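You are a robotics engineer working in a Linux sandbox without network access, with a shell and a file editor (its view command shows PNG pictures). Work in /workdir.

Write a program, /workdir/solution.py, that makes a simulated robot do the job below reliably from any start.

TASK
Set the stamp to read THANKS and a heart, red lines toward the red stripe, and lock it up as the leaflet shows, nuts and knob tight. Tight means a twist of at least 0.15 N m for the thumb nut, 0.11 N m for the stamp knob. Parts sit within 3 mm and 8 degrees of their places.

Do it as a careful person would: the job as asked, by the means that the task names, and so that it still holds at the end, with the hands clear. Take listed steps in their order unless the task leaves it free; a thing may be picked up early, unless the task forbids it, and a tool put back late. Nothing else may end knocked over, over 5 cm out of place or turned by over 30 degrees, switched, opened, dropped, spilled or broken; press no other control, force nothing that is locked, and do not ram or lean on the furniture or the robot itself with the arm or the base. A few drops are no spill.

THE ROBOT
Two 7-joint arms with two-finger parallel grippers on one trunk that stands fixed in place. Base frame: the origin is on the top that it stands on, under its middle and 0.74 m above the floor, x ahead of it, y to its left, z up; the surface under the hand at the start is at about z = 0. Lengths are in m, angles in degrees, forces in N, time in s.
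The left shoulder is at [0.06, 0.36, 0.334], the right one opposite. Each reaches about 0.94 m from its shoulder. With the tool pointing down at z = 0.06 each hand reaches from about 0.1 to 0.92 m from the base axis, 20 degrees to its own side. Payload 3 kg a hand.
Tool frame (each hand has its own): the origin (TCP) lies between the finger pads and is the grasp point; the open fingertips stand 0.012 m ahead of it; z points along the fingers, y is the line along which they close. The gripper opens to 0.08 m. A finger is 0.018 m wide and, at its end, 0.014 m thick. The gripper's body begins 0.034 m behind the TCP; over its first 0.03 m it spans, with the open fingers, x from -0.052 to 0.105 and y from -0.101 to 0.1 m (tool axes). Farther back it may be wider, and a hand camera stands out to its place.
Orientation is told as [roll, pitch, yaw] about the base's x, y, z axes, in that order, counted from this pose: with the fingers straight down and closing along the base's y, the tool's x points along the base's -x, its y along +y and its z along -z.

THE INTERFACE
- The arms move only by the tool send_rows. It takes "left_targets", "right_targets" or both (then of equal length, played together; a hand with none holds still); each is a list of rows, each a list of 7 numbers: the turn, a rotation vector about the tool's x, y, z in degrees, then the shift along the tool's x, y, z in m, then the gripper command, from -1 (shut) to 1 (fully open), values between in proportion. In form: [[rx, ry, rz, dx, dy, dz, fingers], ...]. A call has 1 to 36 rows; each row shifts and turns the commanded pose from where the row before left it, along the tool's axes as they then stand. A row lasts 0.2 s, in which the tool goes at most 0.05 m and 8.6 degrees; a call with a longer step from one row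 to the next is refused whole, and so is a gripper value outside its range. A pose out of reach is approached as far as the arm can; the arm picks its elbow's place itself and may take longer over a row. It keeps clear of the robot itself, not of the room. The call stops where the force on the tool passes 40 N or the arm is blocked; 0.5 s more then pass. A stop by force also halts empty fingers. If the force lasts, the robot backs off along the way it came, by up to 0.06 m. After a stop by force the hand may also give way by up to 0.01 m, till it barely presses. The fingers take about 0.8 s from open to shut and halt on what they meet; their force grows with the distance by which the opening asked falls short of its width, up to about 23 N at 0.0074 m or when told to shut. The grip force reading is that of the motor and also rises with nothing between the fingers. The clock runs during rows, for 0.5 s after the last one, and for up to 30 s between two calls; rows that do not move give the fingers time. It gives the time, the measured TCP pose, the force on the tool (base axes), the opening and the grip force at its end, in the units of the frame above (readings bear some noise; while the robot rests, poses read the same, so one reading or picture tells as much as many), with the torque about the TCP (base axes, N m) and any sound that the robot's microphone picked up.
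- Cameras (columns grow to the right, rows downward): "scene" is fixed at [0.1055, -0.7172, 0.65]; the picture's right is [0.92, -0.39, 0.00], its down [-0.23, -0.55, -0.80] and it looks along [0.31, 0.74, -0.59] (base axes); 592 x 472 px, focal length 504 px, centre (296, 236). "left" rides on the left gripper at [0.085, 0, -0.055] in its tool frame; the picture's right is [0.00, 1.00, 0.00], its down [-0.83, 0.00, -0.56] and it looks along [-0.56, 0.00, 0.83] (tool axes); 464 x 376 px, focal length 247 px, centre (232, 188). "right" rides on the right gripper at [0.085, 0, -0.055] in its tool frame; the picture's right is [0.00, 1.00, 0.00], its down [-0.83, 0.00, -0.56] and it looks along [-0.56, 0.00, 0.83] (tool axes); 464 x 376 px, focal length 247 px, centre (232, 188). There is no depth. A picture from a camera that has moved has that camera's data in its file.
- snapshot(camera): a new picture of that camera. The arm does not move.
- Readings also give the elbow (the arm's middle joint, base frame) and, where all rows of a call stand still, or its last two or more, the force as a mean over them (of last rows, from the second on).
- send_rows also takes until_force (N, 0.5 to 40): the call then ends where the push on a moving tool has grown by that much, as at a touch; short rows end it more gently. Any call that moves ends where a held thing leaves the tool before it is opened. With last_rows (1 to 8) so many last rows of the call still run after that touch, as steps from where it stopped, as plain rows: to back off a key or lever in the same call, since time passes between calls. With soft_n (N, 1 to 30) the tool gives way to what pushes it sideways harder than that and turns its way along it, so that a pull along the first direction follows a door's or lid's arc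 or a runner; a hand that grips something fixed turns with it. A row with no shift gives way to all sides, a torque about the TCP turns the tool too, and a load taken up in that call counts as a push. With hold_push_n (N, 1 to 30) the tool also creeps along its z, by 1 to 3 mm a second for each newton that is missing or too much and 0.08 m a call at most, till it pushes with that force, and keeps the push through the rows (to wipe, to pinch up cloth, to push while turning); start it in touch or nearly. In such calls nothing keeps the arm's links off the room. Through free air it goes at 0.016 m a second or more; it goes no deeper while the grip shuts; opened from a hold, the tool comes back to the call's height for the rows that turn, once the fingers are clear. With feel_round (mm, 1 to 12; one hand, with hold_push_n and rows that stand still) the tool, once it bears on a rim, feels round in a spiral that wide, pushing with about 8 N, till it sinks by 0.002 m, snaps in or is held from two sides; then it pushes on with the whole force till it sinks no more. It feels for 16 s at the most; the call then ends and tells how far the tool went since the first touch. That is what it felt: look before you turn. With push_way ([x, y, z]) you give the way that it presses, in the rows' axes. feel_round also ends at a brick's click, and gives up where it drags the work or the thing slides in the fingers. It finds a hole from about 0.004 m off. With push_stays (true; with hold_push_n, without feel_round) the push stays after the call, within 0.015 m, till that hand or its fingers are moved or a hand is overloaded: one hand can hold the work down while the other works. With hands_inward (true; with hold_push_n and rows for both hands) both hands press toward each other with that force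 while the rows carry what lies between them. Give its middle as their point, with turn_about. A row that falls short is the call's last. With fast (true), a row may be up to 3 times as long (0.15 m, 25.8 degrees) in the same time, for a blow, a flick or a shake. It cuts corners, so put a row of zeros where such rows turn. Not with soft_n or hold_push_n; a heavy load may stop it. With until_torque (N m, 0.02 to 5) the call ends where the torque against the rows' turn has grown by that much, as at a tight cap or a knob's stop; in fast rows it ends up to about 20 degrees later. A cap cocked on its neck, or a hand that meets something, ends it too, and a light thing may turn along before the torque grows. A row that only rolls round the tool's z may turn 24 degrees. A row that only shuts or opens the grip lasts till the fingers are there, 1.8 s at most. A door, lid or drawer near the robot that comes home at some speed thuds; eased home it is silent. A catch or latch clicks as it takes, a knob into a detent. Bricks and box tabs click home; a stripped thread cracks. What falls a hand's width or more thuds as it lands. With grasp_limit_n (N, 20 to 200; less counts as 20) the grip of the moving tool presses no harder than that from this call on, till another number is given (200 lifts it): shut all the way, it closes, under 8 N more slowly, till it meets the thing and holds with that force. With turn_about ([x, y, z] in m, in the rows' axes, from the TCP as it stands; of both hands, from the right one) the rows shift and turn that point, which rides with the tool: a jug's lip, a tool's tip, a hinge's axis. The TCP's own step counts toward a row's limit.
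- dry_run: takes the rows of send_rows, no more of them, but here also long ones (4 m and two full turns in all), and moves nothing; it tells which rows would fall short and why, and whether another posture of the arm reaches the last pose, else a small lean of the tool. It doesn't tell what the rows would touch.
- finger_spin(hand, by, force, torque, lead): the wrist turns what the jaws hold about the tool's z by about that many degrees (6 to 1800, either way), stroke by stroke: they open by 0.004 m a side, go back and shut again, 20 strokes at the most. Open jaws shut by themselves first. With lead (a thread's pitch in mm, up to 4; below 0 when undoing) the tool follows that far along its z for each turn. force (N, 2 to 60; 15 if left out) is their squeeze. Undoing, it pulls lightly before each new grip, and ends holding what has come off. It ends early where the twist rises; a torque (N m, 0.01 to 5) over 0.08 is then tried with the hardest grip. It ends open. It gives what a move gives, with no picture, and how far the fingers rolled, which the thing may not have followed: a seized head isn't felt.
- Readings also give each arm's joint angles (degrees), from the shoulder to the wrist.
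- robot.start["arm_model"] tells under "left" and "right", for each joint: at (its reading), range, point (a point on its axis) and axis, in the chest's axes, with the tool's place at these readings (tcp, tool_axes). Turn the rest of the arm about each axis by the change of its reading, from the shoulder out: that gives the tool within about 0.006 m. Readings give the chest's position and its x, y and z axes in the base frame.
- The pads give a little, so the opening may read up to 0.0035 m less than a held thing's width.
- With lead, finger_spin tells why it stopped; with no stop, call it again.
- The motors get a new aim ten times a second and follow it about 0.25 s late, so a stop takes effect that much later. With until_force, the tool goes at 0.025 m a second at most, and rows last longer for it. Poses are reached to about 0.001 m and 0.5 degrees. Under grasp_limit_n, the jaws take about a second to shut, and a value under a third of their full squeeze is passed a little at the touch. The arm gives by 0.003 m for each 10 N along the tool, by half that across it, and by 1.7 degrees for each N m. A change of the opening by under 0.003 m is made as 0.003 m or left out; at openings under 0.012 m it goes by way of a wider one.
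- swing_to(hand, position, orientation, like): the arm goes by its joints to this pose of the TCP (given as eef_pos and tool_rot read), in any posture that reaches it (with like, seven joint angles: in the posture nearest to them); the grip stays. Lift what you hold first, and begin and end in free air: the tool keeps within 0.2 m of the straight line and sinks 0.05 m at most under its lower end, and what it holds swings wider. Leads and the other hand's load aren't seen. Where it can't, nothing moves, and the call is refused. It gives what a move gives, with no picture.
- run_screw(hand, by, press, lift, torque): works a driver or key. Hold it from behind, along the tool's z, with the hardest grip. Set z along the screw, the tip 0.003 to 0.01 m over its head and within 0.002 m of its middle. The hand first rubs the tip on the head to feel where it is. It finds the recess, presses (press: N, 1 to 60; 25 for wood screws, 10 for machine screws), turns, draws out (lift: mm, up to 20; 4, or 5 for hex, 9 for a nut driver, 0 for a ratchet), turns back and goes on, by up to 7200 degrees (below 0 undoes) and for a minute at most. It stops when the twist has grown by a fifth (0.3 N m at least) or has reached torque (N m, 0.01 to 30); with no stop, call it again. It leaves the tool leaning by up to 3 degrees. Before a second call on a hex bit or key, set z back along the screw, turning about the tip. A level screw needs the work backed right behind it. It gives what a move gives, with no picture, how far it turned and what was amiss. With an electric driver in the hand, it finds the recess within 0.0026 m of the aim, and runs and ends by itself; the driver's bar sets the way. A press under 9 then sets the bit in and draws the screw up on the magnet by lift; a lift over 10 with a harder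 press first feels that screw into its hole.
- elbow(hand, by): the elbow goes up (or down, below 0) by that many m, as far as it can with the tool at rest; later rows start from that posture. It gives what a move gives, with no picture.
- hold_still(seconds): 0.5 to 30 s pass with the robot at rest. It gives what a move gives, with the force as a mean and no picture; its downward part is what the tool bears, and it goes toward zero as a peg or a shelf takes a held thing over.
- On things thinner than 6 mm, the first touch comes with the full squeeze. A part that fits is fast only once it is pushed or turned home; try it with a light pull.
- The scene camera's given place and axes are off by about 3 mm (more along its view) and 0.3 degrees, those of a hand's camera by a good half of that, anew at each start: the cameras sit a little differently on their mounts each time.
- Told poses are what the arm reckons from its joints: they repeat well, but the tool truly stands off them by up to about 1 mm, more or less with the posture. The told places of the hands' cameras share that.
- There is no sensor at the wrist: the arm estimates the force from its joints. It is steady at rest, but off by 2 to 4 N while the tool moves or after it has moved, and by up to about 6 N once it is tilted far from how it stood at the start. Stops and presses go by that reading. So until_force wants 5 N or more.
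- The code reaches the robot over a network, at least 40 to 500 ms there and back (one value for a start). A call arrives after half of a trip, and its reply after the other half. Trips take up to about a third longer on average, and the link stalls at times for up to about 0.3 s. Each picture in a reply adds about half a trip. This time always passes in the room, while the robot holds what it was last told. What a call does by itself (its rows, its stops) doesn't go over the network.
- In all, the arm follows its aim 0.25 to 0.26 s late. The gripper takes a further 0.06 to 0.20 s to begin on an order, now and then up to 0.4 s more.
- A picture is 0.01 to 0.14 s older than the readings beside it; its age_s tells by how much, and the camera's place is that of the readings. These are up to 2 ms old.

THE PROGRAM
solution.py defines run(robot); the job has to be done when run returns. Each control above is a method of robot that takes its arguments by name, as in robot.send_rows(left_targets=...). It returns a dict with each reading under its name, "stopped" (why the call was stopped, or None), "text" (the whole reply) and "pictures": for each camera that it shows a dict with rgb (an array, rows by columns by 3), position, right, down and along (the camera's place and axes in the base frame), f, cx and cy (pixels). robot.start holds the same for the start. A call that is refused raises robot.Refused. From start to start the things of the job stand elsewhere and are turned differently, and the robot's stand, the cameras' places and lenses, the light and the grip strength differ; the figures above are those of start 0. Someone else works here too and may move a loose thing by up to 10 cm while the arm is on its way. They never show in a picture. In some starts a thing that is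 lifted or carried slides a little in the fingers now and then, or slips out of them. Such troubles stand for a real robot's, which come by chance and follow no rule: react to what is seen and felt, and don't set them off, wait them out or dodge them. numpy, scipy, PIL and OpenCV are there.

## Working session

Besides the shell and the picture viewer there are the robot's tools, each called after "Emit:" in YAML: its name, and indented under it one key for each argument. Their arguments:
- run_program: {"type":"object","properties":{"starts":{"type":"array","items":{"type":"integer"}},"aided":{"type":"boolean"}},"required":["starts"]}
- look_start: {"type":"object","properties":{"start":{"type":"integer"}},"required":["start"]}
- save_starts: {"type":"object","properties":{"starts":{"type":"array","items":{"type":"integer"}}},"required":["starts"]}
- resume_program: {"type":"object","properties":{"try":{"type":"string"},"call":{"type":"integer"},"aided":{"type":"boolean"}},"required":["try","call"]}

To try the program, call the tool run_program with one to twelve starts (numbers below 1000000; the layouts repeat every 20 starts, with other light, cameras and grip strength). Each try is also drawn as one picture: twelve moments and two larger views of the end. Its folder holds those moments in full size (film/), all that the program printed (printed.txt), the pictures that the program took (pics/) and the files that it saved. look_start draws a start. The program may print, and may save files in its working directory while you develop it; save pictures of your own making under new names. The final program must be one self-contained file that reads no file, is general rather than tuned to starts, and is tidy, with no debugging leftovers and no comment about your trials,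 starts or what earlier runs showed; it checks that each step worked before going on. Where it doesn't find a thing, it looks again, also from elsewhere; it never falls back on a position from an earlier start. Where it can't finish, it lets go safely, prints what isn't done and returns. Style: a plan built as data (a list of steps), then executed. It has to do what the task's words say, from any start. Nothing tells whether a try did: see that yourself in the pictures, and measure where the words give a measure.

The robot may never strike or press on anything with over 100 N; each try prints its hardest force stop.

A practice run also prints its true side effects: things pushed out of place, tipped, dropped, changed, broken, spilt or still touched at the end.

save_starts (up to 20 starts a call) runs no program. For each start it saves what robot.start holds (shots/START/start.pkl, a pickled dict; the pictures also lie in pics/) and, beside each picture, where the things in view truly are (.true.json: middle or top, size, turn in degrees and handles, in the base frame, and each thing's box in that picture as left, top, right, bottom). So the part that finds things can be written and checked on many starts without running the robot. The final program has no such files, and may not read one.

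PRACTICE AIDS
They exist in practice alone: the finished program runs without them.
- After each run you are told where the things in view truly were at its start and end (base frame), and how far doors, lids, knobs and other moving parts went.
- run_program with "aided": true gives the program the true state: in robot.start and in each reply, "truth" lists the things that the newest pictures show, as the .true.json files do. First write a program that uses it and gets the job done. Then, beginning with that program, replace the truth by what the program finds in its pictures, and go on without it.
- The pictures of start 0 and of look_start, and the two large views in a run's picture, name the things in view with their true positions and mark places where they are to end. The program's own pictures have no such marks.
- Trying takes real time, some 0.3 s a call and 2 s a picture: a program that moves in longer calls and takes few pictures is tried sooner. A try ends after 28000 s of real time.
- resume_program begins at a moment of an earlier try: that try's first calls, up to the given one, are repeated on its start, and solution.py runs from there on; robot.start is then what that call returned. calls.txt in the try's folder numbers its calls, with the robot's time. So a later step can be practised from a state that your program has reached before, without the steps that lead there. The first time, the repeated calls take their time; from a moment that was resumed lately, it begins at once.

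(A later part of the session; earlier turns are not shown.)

```bash
cd /workdir && cat src/a_head.py src/b_geometry.py src/c_kinematics.py src/d_arm.py
```

```text
"""Sets a letter stamp to THANKS and a heart and locks it up.

The hand cameras find the parts, which are then fitted with models of their edges.
Every part is moved by the same means: choose an arm and a grip that are clear at both
ends, look again from close by, take it, measure it in the fingers, seat it, check it.
Lengths are in m; poses are 4 x 4 matrices in the base frame.
"""
import itertools
from dataclasses import dataclass, field, replace
from functools import cached_property

import cv2
import numpy as np
from scipy import ndimage
from scipy.spatial import ConvexHull
from scipy.spatial.transform import Rotation


# ---------------------------------------------------------------- geometry

UP = np.array([0.0, 0.0, 1.0])
DOWNWARD = np.diag([-1.0, 1.0, -1.0])


def rot(axis, degrees):
    """Rotation matrices about the axis 0, 1 or 2, for one angle or an array of them."""
    a = np.radians(degrees)
    i, j = (axis + 1) % 3, (axis + 2) % 3
    m = np.zeros(np.shape(a) + (3, 3))
    m[..., axis, axis] = 1
    m[..., i, i] = m[..., j, j] = np.cos(a)
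    m[..., j, i] = np.sin(a)
    m[..., i, j] = -np.sin(a)
    return m


def pose(place=(0, 0, 0), turn=None):
    m = np.eye(4)
    m[:3, 3] = place
    if turn is not None:
        m[:3, :3] = turn
    return m


def inverse(m):
    return pose(-m[:3, :3].T @ m[:3, 3], m[:3, :3].T)


def apply(m, points):
    return np.asarray(points) @ m[:3, :3].T + m[:3, 3]


def shifted(m, by):
    return pose(m[:3, 3] + by, m[:3, :3])


def nudged(m, step):
    """The pose after a shift and a turn about its own origin, both in base axes."""
    return pose(m[:3, 3] + step[:3], Rotation.from_rotvec(step[3:]).as_matrix() @ m[:3, :3])


def unit(v):
    return v / np.maximum(np.linalg.norm(v, axis=-1, keepdims=True), 1e-12)


def angle(a, b):
    return float(np.degrees(np.arccos(np.clip(unit(a) @ unit(b), -1, 1))))


def turn_onto(a, b):
    """The least rotation that takes one direction onto another."""
    return Rotation.from_rotvec(unit(np.cross(a, b)) * np.radians(angle(a, b))).as_matrix()


def tilt(m):
    return angle(m[:3, 2], UP)


def gap(a, b):
    """Distance and angle between two poses."""
    turn = Rotation.from_matrix(a[:3, :3].T @ b[:3, :3]).magnitude()
    return float(np.linalg.norm(a[:3, 3] - b[:3, 3])), float(np.degrees(turn))


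def heading(v):
    return float(np.degrees(np.arctan2(v[1], v[0])))


def wrap(degrees, low=-180.0):
    return (degrees - low) % 360 + low


def tool_pose(place, yaw=0.0, pitch=0.0):
    """A tool pointing down; a pitch above 0 raises the camera's side."""
    return pose(place, rot(2, yaw) @ rot(1, pitch) @ DOWNWARD)


def lattice(low, high, step):
    """Points on the faces of a box."""
    axes = [np.linspace(a, b, max(2, int(np.ceil((b - a) / step)) + 1)) for a, b in zip(low, high)]
    points = np.array(list(itertools.product(*axes)))
    return points[(np.isclose(points, low) | np.isclose(points, high)).any(1)]


@dataclass
class Solid:
    """A box or, with a profile of (radius, height) pairs, a turned body round its own z."""
    at: np.ndarray
    half: np.ndarray
    profile: np.ndarray = None

    def moved(self, by):
        return Solid(by @ self.at, self.half, self.profile)

    @property
    def extent(self):
        return np.abs(self.at[:3, :3]) @ self.half

    @property
    def corners(self):
        return apply(self.at, self.half * list(itertools.product((-1, 1), repeat=3)))

    def distance(self, points):
        local = (points - self.at[:3, 3]) @ self.at[:3, :3]
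        over = np.abs(local) - self.half
        if self.profile is not None:
            radius = np.interp(local[:, 2], self.profile[:, 1], self.profile[:, 0])
            over[:, 0] = np.hypot(local[:, 0], local[:, 1]) - radius
            over[:, 1] = -1
        return np.linalg.norm(np.maximum(over, 0), axis=1) + np.minimum(over.max(1), 0)


def box(low, high):
    """A box between two corners, given in mm."""
    low, high = np.array(low) / 1000, np.array(high) / 1000
    return Solid(pose((low + high) / 2), (high - low) / 2)


def turned(profile, x=0.0):
    """A turned body from (radius, height) pairs in mm, from the bottom up."""
    profile = np.array(profile) / 1000
    middle, radius = (profile[0, 1] + profile[-1, 1]) / 2, profile[:, 0].max()
    half = np.array([radius, radius, profile[-1, 1] - middle])
    return Solid(pose((x / 1000, 0, middle)), half, profile - (0, middle))


def clearance(solids, points, reach=0.05):
    """Distance of points from the solids and the table's plane; exact where under the reach."""
    flat = points.reshape(-1, 3)
    nearest = flat[:, 2].copy()
    low, high = flat.min(0, initial=9) - reach, flat.max(0, initial=-9) + reach
    for solid in solids:
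        middle, extent = solid.at[:3, 3], solid.extent
        if (middle + extent > low).all() and (middle - extent < high).all():
            nearest = np.minimum(nearest, solid.distance(flat))
    return nearest.reshape(points.shape[:-1])


def floor(solids, points, grow=0.0):
    """The height of the solids' tops under some points, with their outlines grown a little."""
    heights = np.zeros(len(points))
    low, high = points.min(0)[:2] - 0.01, points.max(0)[:2] + 0.01
    for solid in solids:
        middle, extent = solid.at[:3, 3], solid.extent
        if ((middle + extent)[:2] > low).all() and ((middle - extent)[:2] < high).all():
            under = solid.distance(points * (1, 1, 0) + middle * UP) < grow
            heights[under] = np.maximum(heights[under], middle[2] + extent[2])
    return heights


# ---------------------------------------------------------------- the arms' build

UPPER_ARM = np.array([0.0825, 0.0, 0.316])
FOREARM = np.array([-0.0825, 0.0, 0.384])
WRIST_TO_TCP = np.array([-0.088, 0.0, 0.207])
MOST_FOLDED = 165.0
FINGER_TIP = 0.012
HAND_BODY = np.vstack([
    lattice((-0.025, -0.101, -0.045), (0.025, 0.101, -0.034), 0.013),
    lattice((-0.052, -0.101, -0.11), (0.034, 0.101, -0.045), 0.022),
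    lattice((0.03, -0.008, -0.075), (0.07, 0.008, -0.055), 0.02),
    lattice((0.068, -0.016, -0.08), (0.102, 0.016, -0.05), 0.016)])
FINGER = np.vstack([
    lattice((-0.009, 0.0, -0.008), (0.009, 0.014, FINGER_TIP), 0.005),
    lattice((-0.01, 0.004, -0.022), (0.01, 0.02, -0.012), 0.01),
    lattice((-0.011, 0.008, -0.034), (0.011, 0.027, -0.026), 0.01)])
# Balls that cover the links: (link, x, y, z, radius); link 0 is the foot, 5 the hand.
BALLS = np.array(
    [(0, 0, 0, z, r) for z, r in ((-0.29, 0.095), (-0.2, 0.07), (-0.1, 0.07), (0, 0.085))]
    + [(1, 0, 0, 0.11, 0.06), (1, 0, 0, 0.21, 0.06), (1, 0.0825, 0, 0.316, 0.085)]
    + [(2, -0.0825, 0, z, 0.06) for z in (0.1, 0.19)]
    + [(3, 0, 0, -0.09, 0.06), (3, 0, 0, 0, 0.075)]
    + [(4, -0.088, 0, z, r) for z, r in ((-0.035, 0.064), (0.01, 0.058), (0.065, 0.052))]
    + [(5, 0, y, -0.072, 0.036) for y in (-0.075, -0.0375, 0, 0.0375, 0.075)]
    + [(5, 0.087, 0, -0.06, 0.024)])
LINK_OF, RADII = BALLS[:, 0].astype(int), BALLS[:, 4]
MAST = box((-60, -60, 0), (60, 60, 1000))


def hand_points(opening):
    finger = FINGER + (0, opening / 2, 0)
    return np.vstack([finger, finger * (1, -1, 1), HAND_BODY])


class Chain:
    """Forward and inverse kinematics of one arm, in the joint angles that it reads."""

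    def __init__(self, model, chest):
        self.shoulder = np.array(model["point"][0]) + chest
        self.low, self.high = np.array(model["range"]).T
        self.high[3] = min(self.high[3], MOST_FOLDED)
        side = np.sign(model["axis"][0][2])
        self.signs = np.array([side, 1, side, 1, side, 1, side])

    def frames(self, joints):
        """Axes and origins of the six links, for an array of postures."""
        q = np.atleast_2d(joints) * self.signs
        upper = rot(2, q[:, 0]) @ rot(1, q[:, 1]) @ rot(2, q[:, 2])
        fore = upper @ rot(1, q[:, 3])
        rolled = fore @ rot(2, q[:, 4])
        wrist = rolled @ rot(1, q[:, 5])
        root = np.broadcast_to(self.shoulder, (len(q), 3))
        elbow = root + upper @ UPPER_ARM
        centre = elbow + fore @ FOREARM
        axes = [rot(2, q[:, 0]), upper, fore, rolled, wrist, wrist @ rot(2, q[:, 6])]
        origins = [root, root, elbow, centre, centre, centre + wrist @ WRIST_TO_TCP]
        return np.stack(axes, 1), np.stack(origins, 1)

    def tool(self, joints):
        axes, origins = self.frames(joints)
        return pose(origins[0, 5], axes[0, 5])

    def balls(self, joints):
        axes, origins = self.frames(joints)
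        return origins[:, LINK_OF] + np.einsum("nbij,bj->nbi", axes[:, LINK_OF], BALLS[:, 1:4])

    def margin(self, joints):
        return np.minimum(joints - self.low, self.high - joints)

    def solve(self, tool):
        """The postures that reach a pose, one family for each angle of the last joint."""
        q7 = np.arange(self.low[6] + 2, self.high[6], 2.0) * self.signs[6]
        wrist = tool[:3, :3] @ rot(2, -q7)
        line = tool[:3, 3] - wrist @ WRIST_TO_TCP - self.shoulder
        a, b = np.linalg.norm(UPPER_ARM), np.linalg.norm(FOREARM)
        cosine = ((line ** 2).sum(1) - a * a - b * b) / (2 * a * b)
        q4 = np.degrees(np.arccos(np.clip(cosine, -1, 1))) + angle(UPPER_ARM, FOREARM)
        u = rot(1, -q4) @ UPPER_ARM + FOREARM
        w = np.einsum("nji,nj->ni", wrist, line)
        sine = -w[:, 1] / u[:, 0]
        real = (np.abs(cosine) < 1) & (np.abs(sine) < 1)
        q4, q7, u, w, wrist = q4[real], q7[real], u[real], w[real], wrist[real]
        found = []
        first = np.degrees(np.arcsin(sine[real]))
        for q5 in (first, 180 - first):
            q6 = np.degrees(np.arctan2(u[:, 0] * np.cos(np.radians(q5)), u[:, 2])
                            - np.arctan2(w[:, 0], w[:, 2]))
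            m = wrist @ rot(1, -q6) @ rot(2, -q5) @ rot(1, -q4)
            q1 = np.degrees(np.arctan2(m[:, 1, 2], m[:, 0, 2]))
            q2 = np.degrees(np.arccos(np.clip(m[:, 2, 2], -1, 1)))
            q3 = np.degrees(np.arctan2(m[:, 2, 1], -m[:, 2, 0]))
            found.append(np.stack([q1, q2, q3, q4, q5, q6, q7], 1))
            found.append(np.stack([q1 + 180, -q2, q3 + 180, q4, q5, q6, q7], 1))
        joints = wrap(np.vstack(found) * self.signs, self.low)
        return joints[self.margin(joints).min(1) > 2]

    def strain(self, joints):
        """How awkward postures are: near the joints' ends, or wound up."""
        tight = np.maximum(0, 1 - self.margin(joints) / (20, 20, 20, 9, 20, 20, 25)) ** 2
        wound = (joints[:, [0, 2, 4]] / (200, 110, 100)) ** 2
        return 3 * tight.sum(1) + wound.sum(1) + 2 * (joints[:, 3] < 45)


# ---------------------------------------------------------------- moving an arm

PARKED = np.array([-35.0, -25.0, 0.0, 140.0, 0.0, 65.0, -35.0])


class Setback(Exception):
    """Something did not go as planned; the step may be tried again."""


class NotFound(Exception):
    """Something that the job needs is nowhere to be seen."""


class Arm:
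    """One arm with its gripper and camera."""

    def __init__(self, robot, name, readings):
        self.robot, self.name, self.readings = robot, name, readings
        self.chain = Chain(robot.start["arm_model"][name], np.array(readings["chest position"]))
        self.other = None
        self.aim, self.opening = self.tool, self.width
        self.load = np.zeros((0, 3))
        self.random = np.random.default_rng(0)
        self.mount = self.told_mount = inverse(self.tool) @ told_pose(robot.start["pictures"][name])
        self.pad_offsets = []

    def reading(self, what):
        return np.array(self.readings[f"{self.name}_{what}"], float)

    @property
    def tool(self):
        turn = Rotation.from_euler("xyz", self.reading("tool_rot"), degrees=True).as_matrix()
        return pose(self.reading("eef_pos"), turn @ DOWNWARD)

    @property
    def joints(self):
        return self.reading("joint angles")

    @property
    def width(self):
        return float(self.reading("width"))

    def call(self, control, **arguments):
        reply = getattr(self.robot, control)(**arguments)
        self.readings.update(reply)
        return reply

    def look(self):
        picture = self.robot.snapshot(camera=self.name)["pictures"][self.name]
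        tool = told_pose(picture) @ inverse(self.told_mount)
        if len(self.pad_offsets) < 3 and self.width > 0.07:
            self.calibrate(View(picture, tool, self.told_mount, self.width))
        return View(picture, tool, self.mount, self.width)

    def calibrate(self, view):
        """Corrects the camera's place on the hand by where it sees the finger pads."""
        guesses = [shifted(view.tool, far * view.camera[:3, 2]) for far in np.linspace(-0.01, 0.01, 41)]
        at, support = search(pads_shape(view.opening), guesses, view, 0.005, leeway(4, 0.001), level=False, margin=0)
        if support > 0.7:
            self.pad_offsets.append(apply(inverse(view.tool), at[:3, 3]))
            self.mount = shifted(self.told_mount, -np.median(self.pad_offsets, axis=0))

    # -- short moves along a line

    def line(self, goal, step=0.03, rests=0, **options):
        """Moves along a straight line; tells why it stopped, or None."""
        shift = goal[:3, 3] - self.aim[:3, 3]
        turn = Rotation.from_matrix(self.aim[:3, :3].T @ goal[:3, :3]).as_rotvec()
        count = int(np.ceil(max(1, np.linalg.norm(shift) / step, np.linalg.norm(turn) / 0.13)))
        count = min(count, 36 - rests)
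        fingers = float(np.clip(self.opening / 0.04 - 1, -1, 1))
        rows = []
        for i in range(count):
            axes = self.aim[:3, :3] @ Rotation.from_rotvec(turn * i / count).as_matrix()
            rows.append(np.r_[np.degrees(turn) / count, shift @ axes / count, fingers].tolist())
        rows += [[0.0] * 6 + [fingers]] * rests
        reply = self.call("send_rows", **{f"{self.name}_targets": rows}, **options)
        distance, turned = gap(self.tool, goal)
        off_aim = distance > 0.004 or turned > 2
        self.aim = self.tool if reply["stopped"] or off_aim or "hold_push_n" in options else goal
        return reply["stopped"] or ("fell short" if off_aim and "hold_push_n" not in options else None)

    def move(self, goal, **options):
        stopped = self.line(goal, **options)
        if stopped:
            raise Setback(f"the {self.name} hand did not arrive: {stopped}")

    def rise(self, by):
        self.move(shifted(self.aim, by * UP), step=0.015)

    def grip(self, opening):
        self.opening = opening
        self.line(self.aim)

    # -- postures and long moves

    def room(self, joints, solids):
        """Clearance of the links from the room and the robot, for each posture."""
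        balls = self.chain.balls(joints)
        links, ends, roots = (LINK_OF > 0) & (LINK_OF < 5), LINK_OF > 2, LINK_OF < 2

        def apart(mine, theirs, their_radii):
            d = np.linalg.norm(balls[:, mine, None] - theirs[:, None], axis=-1)
            return (d - RADII[mine, None] - their_radii).min((1, 2))

        return np.min([
            (clearance(solids, balls[:, links], 0.12) - RADII[links]).min(1),
            apart(ends, balls[:, roots], RADII[roots]),
            apart(LINK_OF > 0, self.other.chain.balls(PARKED), RADII)], axis=0)

    def postures(self, tool, solids, near=None):
        """Clear postures for a pose with their costs, the best first."""
        joints = self.chain.solve(tool)
        if not len(joints):
            return joints, np.zeros(0)
        room = self.room(joints, solids)
        cost = self.chain.strain(joints) + 40 * np.maximum(0, 0.03 - room)
        if near is not None:
            cost += (((joints - near) / (150, 100, 150, 150, 150, 150, 500)) ** 2).sum(1)
        order = np.argsort(cost)
        order = order[room[order] > 0.005]
        return joints[order], cost[order]

    def posture(self, tools, solids, near=None):
        """The best posture for the first pose from which the others lie close by, and its cost."""
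        first, costs = self.postures(tools[0], solids, near)
        for tool in tools[1:]:
            others, other_costs = self.postures(tool, solids) if len(first) else (first, costs)
            if not len(others):
                return None, np.inf
            change = np.abs(first[:, None] - others).max(2)
            costs = costs + (other_costs / 2 + np.where(change < 22, change / 40, np.inf)).min(1)
        if not len(first) or not np.isfinite(costs.min()):
            return None, np.inf
        return first[costs.argmin()], float(costs.min())

    def leg_rise(self, start, end, solids):
        """How high the tool rises between two postures, or None if that way is not clear."""
        count = int(np.abs(end - start).max() / 2.5) + 4
        joints = np.linspace(start, end, count)
        axes, origins = (part[:, 5] for part in self.chain.frames(joints))
        straight = np.linspace(origins[0], origins[-1], count)
        if (np.linalg.norm(origins - straight, axis=1).max() > 0.16
                or origins[:, 2].min() < min(origins[0, 2], origins[-1, 2]) - 0.035):
            return None
        points = np.vstack([hand_points(self.width), self.load])[::2]
        hand = clearance(solids, origins[:, None] + points @ axes.transpose(0, 2, 1)).min(1)
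        for room, wanted in ((hand, 0.012), (self.room(joints, solids), 0.005)):
            if room.min() < min(wanted, min(room[0], room[-1]) - 0.002):
                return None
        return origins[:, 2].max()

    def drawn_to(self, joints, place, direction):
        """A posture near the given one that has the tool near a place and a direction."""
        for _ in range(8):
            axes, origins = self.chain.frames(np.vstack([joints, joints + np.eye(7)]))
            state = np.hstack([origins[:, 5] * (0.4, 0.4, 1), 0.05 * axes[:, 5, :, 2]])
            slope = (state[1:] - state[0]).T
            miss = np.r_[place * (0.4, 0.4, 1), 0.05 * direction] - state[0]
            joints = joints + slope.T @ np.linalg.solve(slope @ slope.T + 1e-6 * np.eye(6), miss)
            joints = np.clip(joints, self.chain.low + 5, self.chain.high - 5)
        return joints

    def routes(self, end, solids):
        """Clear chains of postures from here to the end: low and direct ones first."""
        start = self.joints
        a, b = self.chain.tool(start), self.chain.tool(end)
        ceiling = max(a[2, 3], b[2, 3]) + (0.03 if len(self.load) else 1.0)

        def between(legs, lift):
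            return [self.drawn_to(start + t * (end - start),
                                  (1 - t) * a[:3, 3] + t * b[:3, 3] + lift * UP,
                                  unit((1 - t) * a[:3, 2] + t * b[:3, 2]))
                    for t in np.arange(1, legs) / legs]

        def over(lift):
            return [self.drawn_to(q, m[:3, 3] + lift * UP, m[:3, 2]) for q, m in ((start, a), (end, b))]

        def ways():
            for legs, lift in ((1, 0), (2, 0), (2, 0.015), (3, 0.015), (4, 0.015)):
                yield between(legs, lift), ceiling
            for lift in (0.03, 0.06, 0.12, 0.2):
                up, down = over(lift)
                for legs in (1, 2, 3):
                    yield between(legs, lift), np.inf
                    yield [up] + between(legs, lift) + [down], np.inf
            for spread in np.linspace(8, 45, 150):
                middle = between(2, 0.1)[0] + self.random.normal(0, spread, 7)
                middle = np.clip(middle, self.chain.low + 8, self.chain.high - 8)
                up, down = over(0.08)
                yield [up, middle, down], np.inf

        for stops, highest in ways():
            chain = [start] + stops + [end]
            rises = (self.leg_rise(p, q, solids) for p, q in zip(chain, chain[1:]))
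            if all(rise is not None and rise < highest for rise in rises):
                yield chain[1:]

    def swing(self, joints, tool=None):
        tool = self.chain.tool(joints) if tool is None else tool
        turn = Rotation.from_matrix(tool[:3, :3] @ DOWNWARD).as_euler("xyz", degrees=True)
        reply = self.call("swing_to", hand=self.name, position=tool[:3, 3].tolist(),
                          orientation=turn.tolist(), like=joints.tolist())
        if reply["stopped"] or gap(self.tool, tool)[0] > 0.005:
            self.aim = self.tool
            raise Setback(f"the {self.name} arm did not arrive: {reply['stopped']}")
        self.aim = tool

    def travel(self, end, solids, tool=None):
        """Goes through free air to a posture."""
        for attempt in range(5):
            route = next(itertools.islice(self.routes(end, solids), 2 * attempt, None), None)
            if route is None:
                break
            try:
                for joints in route[:-1]:
                    self.swing(joints)
                return self.swing(end, tool)
            except self.robot.Refused:
                continue
        raise Setback(f"the {self.name} arm finds no clear way")
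```

```bash
cd /workdir && cat src/e_shapes.py src/f_view.py src/g_labels.py
```

```text
# ---------------------------------------------------------------- shapes and their edges

ANY, BRIGHT, DARK, RED, BRASS, BLUE = range(6)
POINT, TANGENT, INWARD, FACE_A, FACE_B = (slice(i, i + 3) for i in range(0, 15, 3))
CUE = 15


def edge_rows(points, tangent, inward, face_a, face_b, cue):
    """Samples of an edge. The cue names what the side called inward has more of."""
    columns = np.broadcast_arrays(points, tangent, inward, face_a, face_b)
    return np.hstack(columns + (np.full((len(points), 1), cue),))


def segment(start, end, inward, face_a, face_b, cue=ANY, step=2.0):
    """Samples between two points given in mm."""
    start, end = np.array(start, float), np.array(end, float)
    count = max(2, round(np.linalg.norm(end - start) / step))
    points = start + np.outer((np.arange(count) + 0.5) / count, end - start)
    return edge_rows(points / 1000, unit(end - start), inward, face_a, face_b, cue)


def rectangle(low, high, z, cue=ANY, side=0, up=1, step=2.0):
    """The rim of a level face; side is 1 on a body, -1 round a hole and 0 round a print."""
    corners = [(low[0], low[1], z), (high[0], low[1], z), (high[0], high[1], z), (low[0], high[1], z)]
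    rows = []
    for start, end in zip(corners, corners[1:] + corners[:1]):
        inward = np.cross(UP, unit(np.subtract(end, start)))
        rows.append(segment(start, end, inward, up * UP, -inward if side > 0 else up * UP, cue, step))
    return np.vstack(rows)


def cube_edges(half, bottom, top, with_top=True):
    rows = [rectangle((-half, -half), (half, half), bottom, side=1, up=-1)]
    if with_top:
        rows.append(rectangle((-half, -half), (half, half), top, side=1))
    for x, y in itertools.product((-1, 1), repeat=2):
        rows.append(segment((x * half, y * half, bottom), (x * half, y * half, top),
                            (-x, -y, 0), (x, 0, 0), (0, y, 0)))
    return np.vstack(rows)


def circle(radius, z, cue=ANY, up=1, x=0.0, is_rim=False, step=2.0):
    a = np.linspace(0, 2 * np.pi, max(12, round(2 * np.pi * radius / step)), endpoint=False)
    out = np.stack([np.cos(a), np.sin(a), 0 * a], 1)
    return edge_rows((radius * out + (x, 0, z)) / 1000, np.cross(UP, out), -out, up * UP,
                     out if is_rim else up * UP, cue)


def silhouette(solid, eye, cue):
    """The outline of a turned body as an eye sees it, both in the part's axes."""
    profile = np.vstack([(0, solid.profile[0, 1]), solid.profile, (0, solid.profile[-1, 1])])
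    eye = eye - solid.at[:3, 3]
    far, bearing = np.hypot(eye[0], eye[1]), np.arctan2(eye[1], eye[0])
    along = np.diff(profile, axis=0)
    normals = unit(along[:, ::-1] * (1, -1))

    def facing(i, a):
        return normals[i, 0] * (far * np.cos(a) - profile[i, 0]) + normals[i, 1] * (eye[2] - profile[i, 1])

    def lifted(pairs, a):
        r, z, a = np.broadcast_arrays(pairs[..., 0], pairs[..., 1], a + bearing)
        return np.stack([r * np.cos(a), r * np.sin(a), z], -1)

    rows = [np.zeros((0, 16))]
    for i in range(1, len(along)):
        if normals[i - 1, 0] * normals[i, 1] > normals[i - 1, 1] * normals[i, 0]:
            a = np.linspace(-np.pi, np.pi, max(12, round(profile[i, 0] * 3200)), endpoint=False)
            a = a[facing(i - 1, a) * facing(i, a) < 0]
            rows.append(edge_rows(lifted(profile[i], a), lifted(np.array([1, 0]), a + np.pi / 2),
                                  -lifted(normals[i - 1] + normals[i], a), 0 * UP, 0 * UP, cue))
        count = round(np.linalg.norm(along[i]) / 0.0018)
        if count and facing(i, 0) * facing(i, np.pi) < 0:
            a = np.arccos(-facing(i, np.pi / 2) / (normals[i, 0] * far))
            pairs = profile[i] + np.outer((np.arange(count) + 0.5) / count, along[i])
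            rows += [edge_rows(lifted(pairs, b), lifted(unit(along[i]), b), -lifted(normals[i], b),
                               0 * UP, 0 * UP, cue) for b in (a, -a)]
    rows = np.vstack(rows)
    rows[:, POINT] += solid.at[:3, 3]
    return rows


@dataclass(eq=False)
class Shape:
    """A part's bodies and edges, the origin amid its underside, and the tilts it can rest at."""
    name: str
    solids: list
    edges: np.ndarray = field(default_factory=lambda: np.zeros((0, 16)))
    round_cue: int = ANY
    is_clear: bool = False
    tilts: tuple = (0,)
    enough: float = 0.66

    def outline(self, eye):
        """The samples of edges that face an eye, which is given in the part's axes."""
        sight = unit(eye - self.edges[:, POINT])
        a, b = ((self.edges[:, face] * sight).sum(1) for face in (FACE_A, FACE_B))
        rows = [self.edges[a * b < 0 if self.is_clear else np.maximum(a, b) > 0.1]]
        rows += [silhouette(solid, eye, self.round_cue) for solid in self.solids if solid.profile is not None]
        return np.vstack(rows)

    def placed(self, at):
        return [solid.moved(at) for solid in self.solids]

    @cached_property
    def middle(self):
        return (self.skin.min(0) + self.skin.max(0)) / 2

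    @cached_property
    def skin(self):
        """Points all over the part."""
        points = []
        for solid in self.solids:
            if solid.profile is None:
                local = lattice(-solid.half, solid.half, 0.006)
            else:
                local = np.vstack([rot(2, np.arange(0, 360, 30)) @ (r, 0, z) for r, z in solid.profile])
            points.append(apply(solid.at, local))
        return np.vstack(points)


WINDOWS = np.arange(-3, 4) * 21.0
STUDS = (-88.0, 88.0)
BLOCK = Shape(
    "block", [box((-9, -9, 14), (9, 9, 30)), box((-7, -7, 0), (7, 7, 14))],
    np.vstack([cube_edges(8.85, 14, 30), cube_edges(7, 2, 14, with_top=False),
               rectangle((-8.2, -8.2), (8.2, 8.2), 30, BRIGHT),
               rectangle((-6.4, -6.4), (6.4, 6.4), 0.8, RED, side=1, up=-1)]), tilts=(0, 90, 180), enough=0.5)
NUT = Shape(
    "nut", [turned([(7, 0), (7, 3), (11.8, 5), (11.8, 12.3), (11.2, 13)])],
    np.vstack([circle(3, 13, DARK), circle(3, 0, DARK, up=-1), circle(11.4, 12.8)]), BRASS,
    tilts=(0, 48, 90, 180))
KNOB = Shape(
    "knob", [turned([(11, 0), (11, 3), (7.7, 10), (7.4, 15), (16.7, 26), (17.2, 35), (13.8, 41), (8, 44)])],
    circle(3, 0, DARK, up=-1), tilts=(0, 76, 180))
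PLATE = Shape(
    "plate", [box((-102, -18, 0), (102, 18, 6)), turned([(5, 6), (5, 8), (3, 8.1), (3, 16.3), (2.3, 17)])],
    np.vstack([rectangle((-102, -18), (102, 18), z, BLUE, side=1, up=up, step=4.0) for z, up in ((0, -1), (6, 1))]),
    BRASS, is_clear=True)
FRAME = Shape(
    "frame", [box((-102, -20, 0), (102, 20, 14))]
    + [turned([(8, 14), (8, 30), (3, 30.1), (3, 44.2), (2.3, 44.9)], x) for x in STUDS],
    np.vstack([rectangle((-102, -20), (102, 20), 14, side=1, step=5.0),
               rectangle((-60, -18.4), (60, -14.6), 14, RED, step=5.0)]
              + [rectangle((x - 7.25, -7.25), (x + 7.25, 7.25), 14, DARK, step=5.0) for x in WINDOWS]))


def pads_shape(opening):
    """The edges of the fingers' dark pads, in the tool's axes."""
    edges, x, rear, tip, back = [], 8.8, -7.9, 9.8, -5.6
    for side in (-1, 1):
        inner, outer = side * (500 * opening + 2.5), side * (500 * opening + 9.4)
        edges += [segment((x, inner, tip), (x, outer - side, tip), -UP, (1, 0, 0), (1, 0, 0), DARK, 1),
                  segment((rear, inner, back), (rear, outer - 2 * side, back), (1, 0, 0), -UP, -UP, DARK, 1),
                  segment((x, outer, tip - 1), (x, outer, back + 2), (0, -side, 0), (1, 0, 0), (1, 0, 0), DARK, 1)]
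    return Shape("pads", [], np.vstack(edges))


# ---------------------------------------------------------------- pictures

FINGER_PIECES = ([(0, 0.012), (0.0135, 0.012), (0.0145, -0.0055), (0, -0.0055)],
                 [(0.007, -0.005), (0.015, -0.005), (0.027, -0.022), (0.015, -0.022)],
                 [(0.009, -0.021), (0.027, -0.021), (0.04, -0.036), (0.009, -0.036)])
WHITE_SPOTS = ((0.013, -0.01), (0.014, -0.0115), (0.015, -0.013), (0.017, -0.016))
RAY_STEPS = np.array([1.5, 3, 5, 8, 12, 17, 23, 30, 38, 48])[:, None, None] / 1000


def told_pose(picture):
    axes = np.array([picture["right"], picture["down"], picture["along"]], float).T
    return pose(picture["position"], Rotation.from_matrix(axes).as_matrix())


def sample(image, pixels):
    """Interpolated values of an image at an array of pixels."""
    flat = (pixels.reshape(-1, 2) - 0.5).astype(np.float32)
    rows = np.pad(flat, ((0, 64 - len(flat) % 64), (0, 0))).reshape(-1, 64, 2)
    values = cv2.remap(image, rows, None, cv2.INTER_LINEAR, borderMode=cv2.BORDER_REPLICATE)
    return values.reshape((-1,) + image.shape[2:])[:len(flat)].reshape(pixels.shape[:-1] + image.shape[2:])


def blurred(image, sigma):
    return cv2.GaussianBlur(image, (0, 0), sigma)


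def gradient(image):
    return np.dstack([cv2.Scharr(image, cv2.CV_32F, *order) / 32 for order in ((1, 0), (0, 1))])


class View:
    """A hand camera's picture, its colours taken relative to those of the white fingers."""

    def __init__(self, picture, tool, mount, opening):
        self.tool, self.opening, self.camera = tool, opening, tool @ mount
        self.focal, self.centre = picture["f"], np.array([picture["cx"], picture["cy"]])
        raw = np.asarray(picture["rgb"], np.float32)[..., :3] + 2
        spots = [(0.0095, side * (opening / 2 + y), z) for side in (-1, 1) for y, z in WHITE_SPOTS]
        self.rgb = raw / np.median(sample(blurred(raw, 1.5), self.project(apply(tool, spots))), axis=0)
        logs = np.log(blurred(self.rgb, 0.9))
        self.redness, self.blueness = logs[..., 0] - logs[..., 1], logs[..., 2] - logs[..., 1]
        self.lightness = logs.mean(2)

    @property
    def eye(self):
        return self.camera[:3, 3]

    def project(self, points):
        local = (points - self.eye) @ self.camera[:3, :3]
        return self.centre + self.focal * local[..., :2] / np.maximum(local[..., 2:], 1e-4)

    def on_level(self, pixels, height):
        """Where the rays through some pixels meet a level plane."""
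        pixels = (np.asarray(pixels) - self.centre) / self.focal
        rays = np.concatenate([pixels, np.ones_like(pixels[..., :1])], -1) @ self.camera[:3, :3].T
        return self.eye + rays * (height - self.eye[2]) / np.minimum(rays[..., 2:], -1e-3)

    def doubt(self, point):
        """How far off this view may place something that rests at a point."""
        sight = self.eye - point
        return 0.001 + 0.008 * (sight @ sight) / max(sight[2], 0.001)

    def shows(self, points, screens=(), margin=2.5):
        """Which points lie in the picture, hidden by neither the fingers nor the given solids."""
        shown = sample(self.free, self.project(points)) >= margin
        rays = points[shown] + RAY_STEPS * unit(self.eye - points[shown])
        shown[shown] = clearance(screens, rays, 0).min(0) > -0.0004
        return shown

    @cached_property
    def free(self):
        """Each pixel's distance from the fingers and the picture's border."""
        mask = np.zeros(self.rgb.shape[:2], np.uint8)
        mask[1:-1, 1:-1] = 1
        for side, piece in itertools.product((-1, 1), FINGER_PIECES):
            corners = [(x, side * (self.opening / 2 + y), z) for x in (-0.0095, 0.0095) for y, z in piece]
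            hull = cv2.convexHull(self.project(apply(self.tool, corners)).astype(np.int32))
            cv2.fillConvexPoly(mask, hull, 0)
        return cv2.distanceTransform(mask, cv2.DIST_L2, 3)

    @cached_property
    def slopes(self):
        """For each cue, the gradient of what it names; for any edge, with its angle doubled."""
        red, green, blue = cv2.split(blurred(self.rgb, 0.5))
        light = 0.3 * red + 0.5 * green + 0.2 * blue
        level = blurred(light, 4) + 0.1
        bright, reds, yellows = (gradient(channel) / level[..., None] for channel in
                                 (light, blurred(red - green, 0.6), blurred(green - blue, 0.6)))
        doubled = sum(weight * (g[..., 0] + 1j * g[..., 1]) ** 2
                      for weight, g in ((1, bright), (3, reds), (3, yellows)))
        doubled /= np.sqrt(np.abs(doubled)) + 1e-9
        return [np.dstack([doubled.real, doubled.imag]) / 0.05, bright / 0.06, -bright / 0.06,
                reds / 0.04, yellows / 0.025, gradient(blurred(self.blueness, 1.2)) / 0.004]

    @cached_property
    def directions(self):
        """The slopes with their strength levelled off at 1."""
        return np.array([slope / np.sqrt(1 + (slope ** 2).sum(2, keepdims=True)) for slope in self.slopes])


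# ---------------------------------------------------------------- fitting shapes to pictures

class Trace:
    """The edges of a posed shape that a view should show."""

    def __init__(self, view, shape, at, screens=(), margin=2.5):
        rows = shape.outline(apply(inverse(at), view.eye))
        points = apply(at, rows[:, POINT])
        tangents, sight = rows[:, TANGENT] @ at[:3, :3].T, unit(view.eye - points)
        pixels = view.project(points)
        weights = np.linalg.norm(np.cross(tangents, sight), axis=1)
        shown = weights > 0.25
        expected = weights[shown].sum()
        shown &= view.shows(points, [*screens, *shape.placed(at)[shape.is_clear:]], margin)
        rows, points, tangents, pixels = rows[shown], points[shown], tangents[shown], pixels[shown]
        normals = unit(view.project(points + 1e-4 * tangents) - pixels)[:, ::-1] * (1, -1)
        inward = view.project(points + 1e-4 * rows[:, INWARD] @ at[:3, :3].T) - pixels
        normals *= np.where((normals * inward).sum(1, keepdims=True) < 0, -1, 1)
        self.view, self.points, self.pixels, self.normals = view, points, pixels, normals
        self.cues, self.weights = rows[:, CUE].astype(int), weights[shown]
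        self.share = self.weights.sum() / max(expected, 1)
        doubled = np.stack([normals[:, 0] ** 2 - normals[:, 1] ** 2, 2 * normals.prod(1)], 1)
        self.wanted = np.where(self.cues[:, None] == ANY, doubled, normals)

    def support(self):
        """How well the picture bears the edges out, from about 0 to 1."""
        strength = self.profiles(np.array([-0.5, 0, 0.5]), self.view.directions).max(1)
        return float(strength @ self.weights / (self.weights.sum() + 3))

    def profiles(self, offsets, fields):
        pixels = self.pixels[:, None] + offsets[:, None] * self.normals[:, None]
        found = np.zeros(pixels.shape)
        for cue in np.unique(self.cues):
            found[self.cues == cue] = sample(fields[cue], pixels[self.cues == cue])
        return (found * self.wanted[:, None]).sum(2)

    def best_shift(self, reach):
        """The best support within some pixels, and the shift that gives it."""
        steps = np.arange(-int(reach), int(reach) + 1, 1 + int(reach) // 14)
        shifts = np.stack(np.meshgrid(steps, steps), -1).reshape(-1, 2)
        fields = self.view.directions
        x, y = np.clip(self.pixels.astype(int)[:, None] + shifts, 0, np.array(fields.shape[2:0:-1]) - 1).T
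        scores = (fields[self.cues, y, x] * self.wanted).sum(2) @ self.weights / (self.weights.sum() + 3)
        return float(scores.max()), shifts[scores.argmax()]

    def misses(self, reach):
        """How far the likeliest edge lies from each sample along its normal, and a weight."""
        offsets = np.arange(-2 * np.ceil(reach) - 4, 2 * np.ceil(reach) + 5) / 2
        p = self.profiles(offsets, self.view.slopes)
        middle = p[:, 2:-2]
        strength = np.maximum(middle, 0) ** 2 / (1 + middle ** 2)
        peaks = (middle >= p[:, 1:-3]) & (middle >= p[:, 3:-1])
        merit = peaks * strength * np.exp(-(offsets[2:-2] / reach) ** 2)
        each, best = np.arange(len(p)), merit.argmax(1)
        before, at, after = (p[each, best + i] for i in (0, 2, 4))
        fine = np.clip((after - before) / np.maximum(2 * (2 * at - before - after), 1e-6), -0.5, 0.5)
        return offsets[best + 2] + fine, self.weights * (peaks * strength)[each, best]

    def slope(self, origin):
        """How far the samples move along their normals with a shift and a turn of the shape."""
        view = self.view
        depth = (self.points - view.eye) @ view.camera[:3, 2]
        back = -((self.pixels - view.centre) * self.normals).sum(1)
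        rates = np.c_[view.focal * self.normals, back] @ view.camera[:3, :3].T / depth[:, None]
        return np.hstack([rates, np.cross(self.points - origin, rates)])


def leeway(shifts, turns, axes=np.eye(3)):
    """The stiffness of a prior, from its spreads in mm and degrees about some axes."""
    spreads = np.r_[np.broadcast_to(shifts, 3) / 1000, np.radians(np.broadcast_to(turns, 3))]
    both = np.kron(np.eye(2), axes)
    return both @ np.diag(spreads ** -2.0) @ both.T


def fit(shape, at, view, prior, screens=(), reaches=(3, 2, 1.2), margin=2.5):
    """Draws a pose onto the edges in a view; gives it with its support."""
    start = at
    for reach in reaches:
        trace = Trace(view, shape, at, screens, margin)
        slope, (misses, weights) = trace.slope(at[:3, 3]), trace.misses(reach)
        drift = np.r_[at[:3, 3] - start[:3, 3], Rotation.from_matrix(at[:3, :3] @ start[:3, :3].T).as_rotvec()]
        step = np.zeros(6)
        for _ in range(4):
            weighted = slope.T * weights / (1 + (2 * (misses - slope @ step) / reach) ** 2) ** 2
            step = np.linalg.solve(weighted @ slope + prior, weighted @ misses - prior @ drift)
        at = nudged(at, step)
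    return at, Trace(view, shape, at, screens, margin).support()


def search(shape, guesses, view, reach, prior, screens=(), keep=3, level=True, margin=2.5):
    """The best fit from some guesses, each of which may be off by the reach."""
    ranked = []
    for at in guesses:
        trace = Trace(view, shape, at, screens, margin)
        if trace.share < 0.15:
            continue
        middle = trace.points.mean(0)
        depth = (middle - view.eye) @ view.camera[:3, 2]
        score, shift = trace.best_shift(reach * view.focal / depth)
        if level:
            by = view.on_level(view.project(middle) + shift, middle[2]) - middle
        else:
            by = view.camera[:3, :2] @ shift * depth / view.focal
        ranked.append((score, shifted(at, by)))
    ranked.sort(key=lambda pair: -pair[0])
    fits = [fit(shape, at, view, prior, screens, margin=margin) for _, at in ranked[:keep]]
    return max(fits, key=lambda pair: pair[1], default=(guesses[0], 0.0))


# ---------------------------------------------------------------- reading labels

HEART = "heart"
HEART_HALF = [(0, 3), (1.5, 4.9), (3.3, 5.4), (5.4, 4.7), (6.4, 2.6), (5.4, 0.1), (0, -5.2)]
RED_LINE = [(-4.9, -6.5), (4.9, -6.5)]
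STROKES = {
    "T": [[(-3.3, 4.6), (3.3, 4.6)], [(0, 4.6), (0, -3.3)]],
    "H": [[(-3.1, 4.7), (-3.1, -3.3)], [(3, 4.7), (3, -3.3)], [(-3, 0.8), (3, 0.8)]],
    "A": [[(-3.4, -3.3), (-0.3, 4.7), (0.4, 4.7), (3.4, -3.3)], [(-2, -0.8), (2, -0.8)]],
    "N": [[(-3.1, -3.3), (-3.1, 4.7), (-2.4, 4.6), (2.5, -3.3), (3.2, -3.3), (3.2, 4.7)]],
    "K": [[(-3, 4.7), (-3, -3.4)], [(-2.6, 0), (2.8, 4.8)], [(-0.6, 1), (3, -3.5)]],
    "S": [[(2.9, 3.5), (1.7, 4.6), (0, 4.9), (-2, 4.4), (-2.8, 3), (-2, 1.5), (2, 0), (3.1, -1.4),
           (2.3, -3), (0, -3.5), (-2.2, -3), (-3.2, -2)]],
    "E": [[(2.8, 4.6), (-2.8, 4.6), (-2.8, -3.2), (3.1, -3.2)], [(-2.8, 0.8), (2.4, 0.8)]],
    "R": [[(-3, -3.3), (-3, 4.6), (1.6, 4.6), (3.1, 3.6), (3.2, 1.9), (1.6, 0.2), (-3, 0.2)],
          [(0.9, 0), (3.2, -3.4)]]}


def inks(rgb):
    """Lightness and redness, the two channels by which labels are compared."""
    return np.dstack([rgb[..., 1], 2 * blurred(rgb[..., 0] - rgb[..., 1], 1.5)]).astype(np.float32)


def drawn_label(glyph):
    """The middle 15 mm of a label, at 2 pixels a mm."""
    image, red, black = np.ones((120, 120, 3), np.float32), (0.7, 0.3, 0.3), (0.2, 0.2, 0.2)

    def pixels(lines):
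        return [np.int32(np.array(line) * (8, -8) + 60) for line in lines]

    if glyph == HEART:
        cv2.fillPoly(image, pixels([HEART_HALF, np.array(HEART_HALF) * (-1, 1)]), red)
    else:
        cv2.polylines(image, pixels(STROKES[glyph]), False, black, 11)
        cv2.polylines(image, pixels([RED_LINE]), False, red, 7)
    return inks(cv2.resize(image, (30, 30), interpolation=cv2.INTER_AREA))


LABELS = {glyph: drawn_label(glyph) for glyph in [*STROKES, HEART]}


def read_label(view, at, screens):
    """A block's glyph, the turn that sets it upright, and the pixels a mm it was read with; or None."""
    steps = (np.arange(36) - 17.5) / 2000
    points = apply(at, np.stack([*np.meshgrid(steps, -steps), np.full((36, 36), 0.03)], -1))
    sight = view.eye - points[18, 18]
    facing = unit(sight) @ at[:3, 2]
    if facing < 0.4 or not view.shows(points[3::14, 3::14].reshape(-1, 3), screens).all():
        return None
    sharpness = view.focal / np.linalg.norm(sight) / 1000 * np.sqrt(facing)
    patch = sample(view.rgb, view.project(points))
    patch = inks(patch / np.percentile(patch.reshape(-1, 3), 85, axis=0))
    ranked = []
    for (glyph, label), quarters in itertools.product(LABELS.items(), range(4)):
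        label = np.ascontiguousarray(np.rot90(blurred(label, 1 / sharpness), quarters))
        ranked.append((cv2.matchTemplate(patch, label, cv2.TM_CCOEFF_NORMED).max(), glyph, quarters))
    (likeness, glyph, quarters), runner_up = sorted(ranked, reverse=True)[:2]
    if likeness < max(0.72, runner_up[0] + 0.04):
        return None
    return glyph, pose(turn=rot(2, 90 * quarters)), sharpness
```

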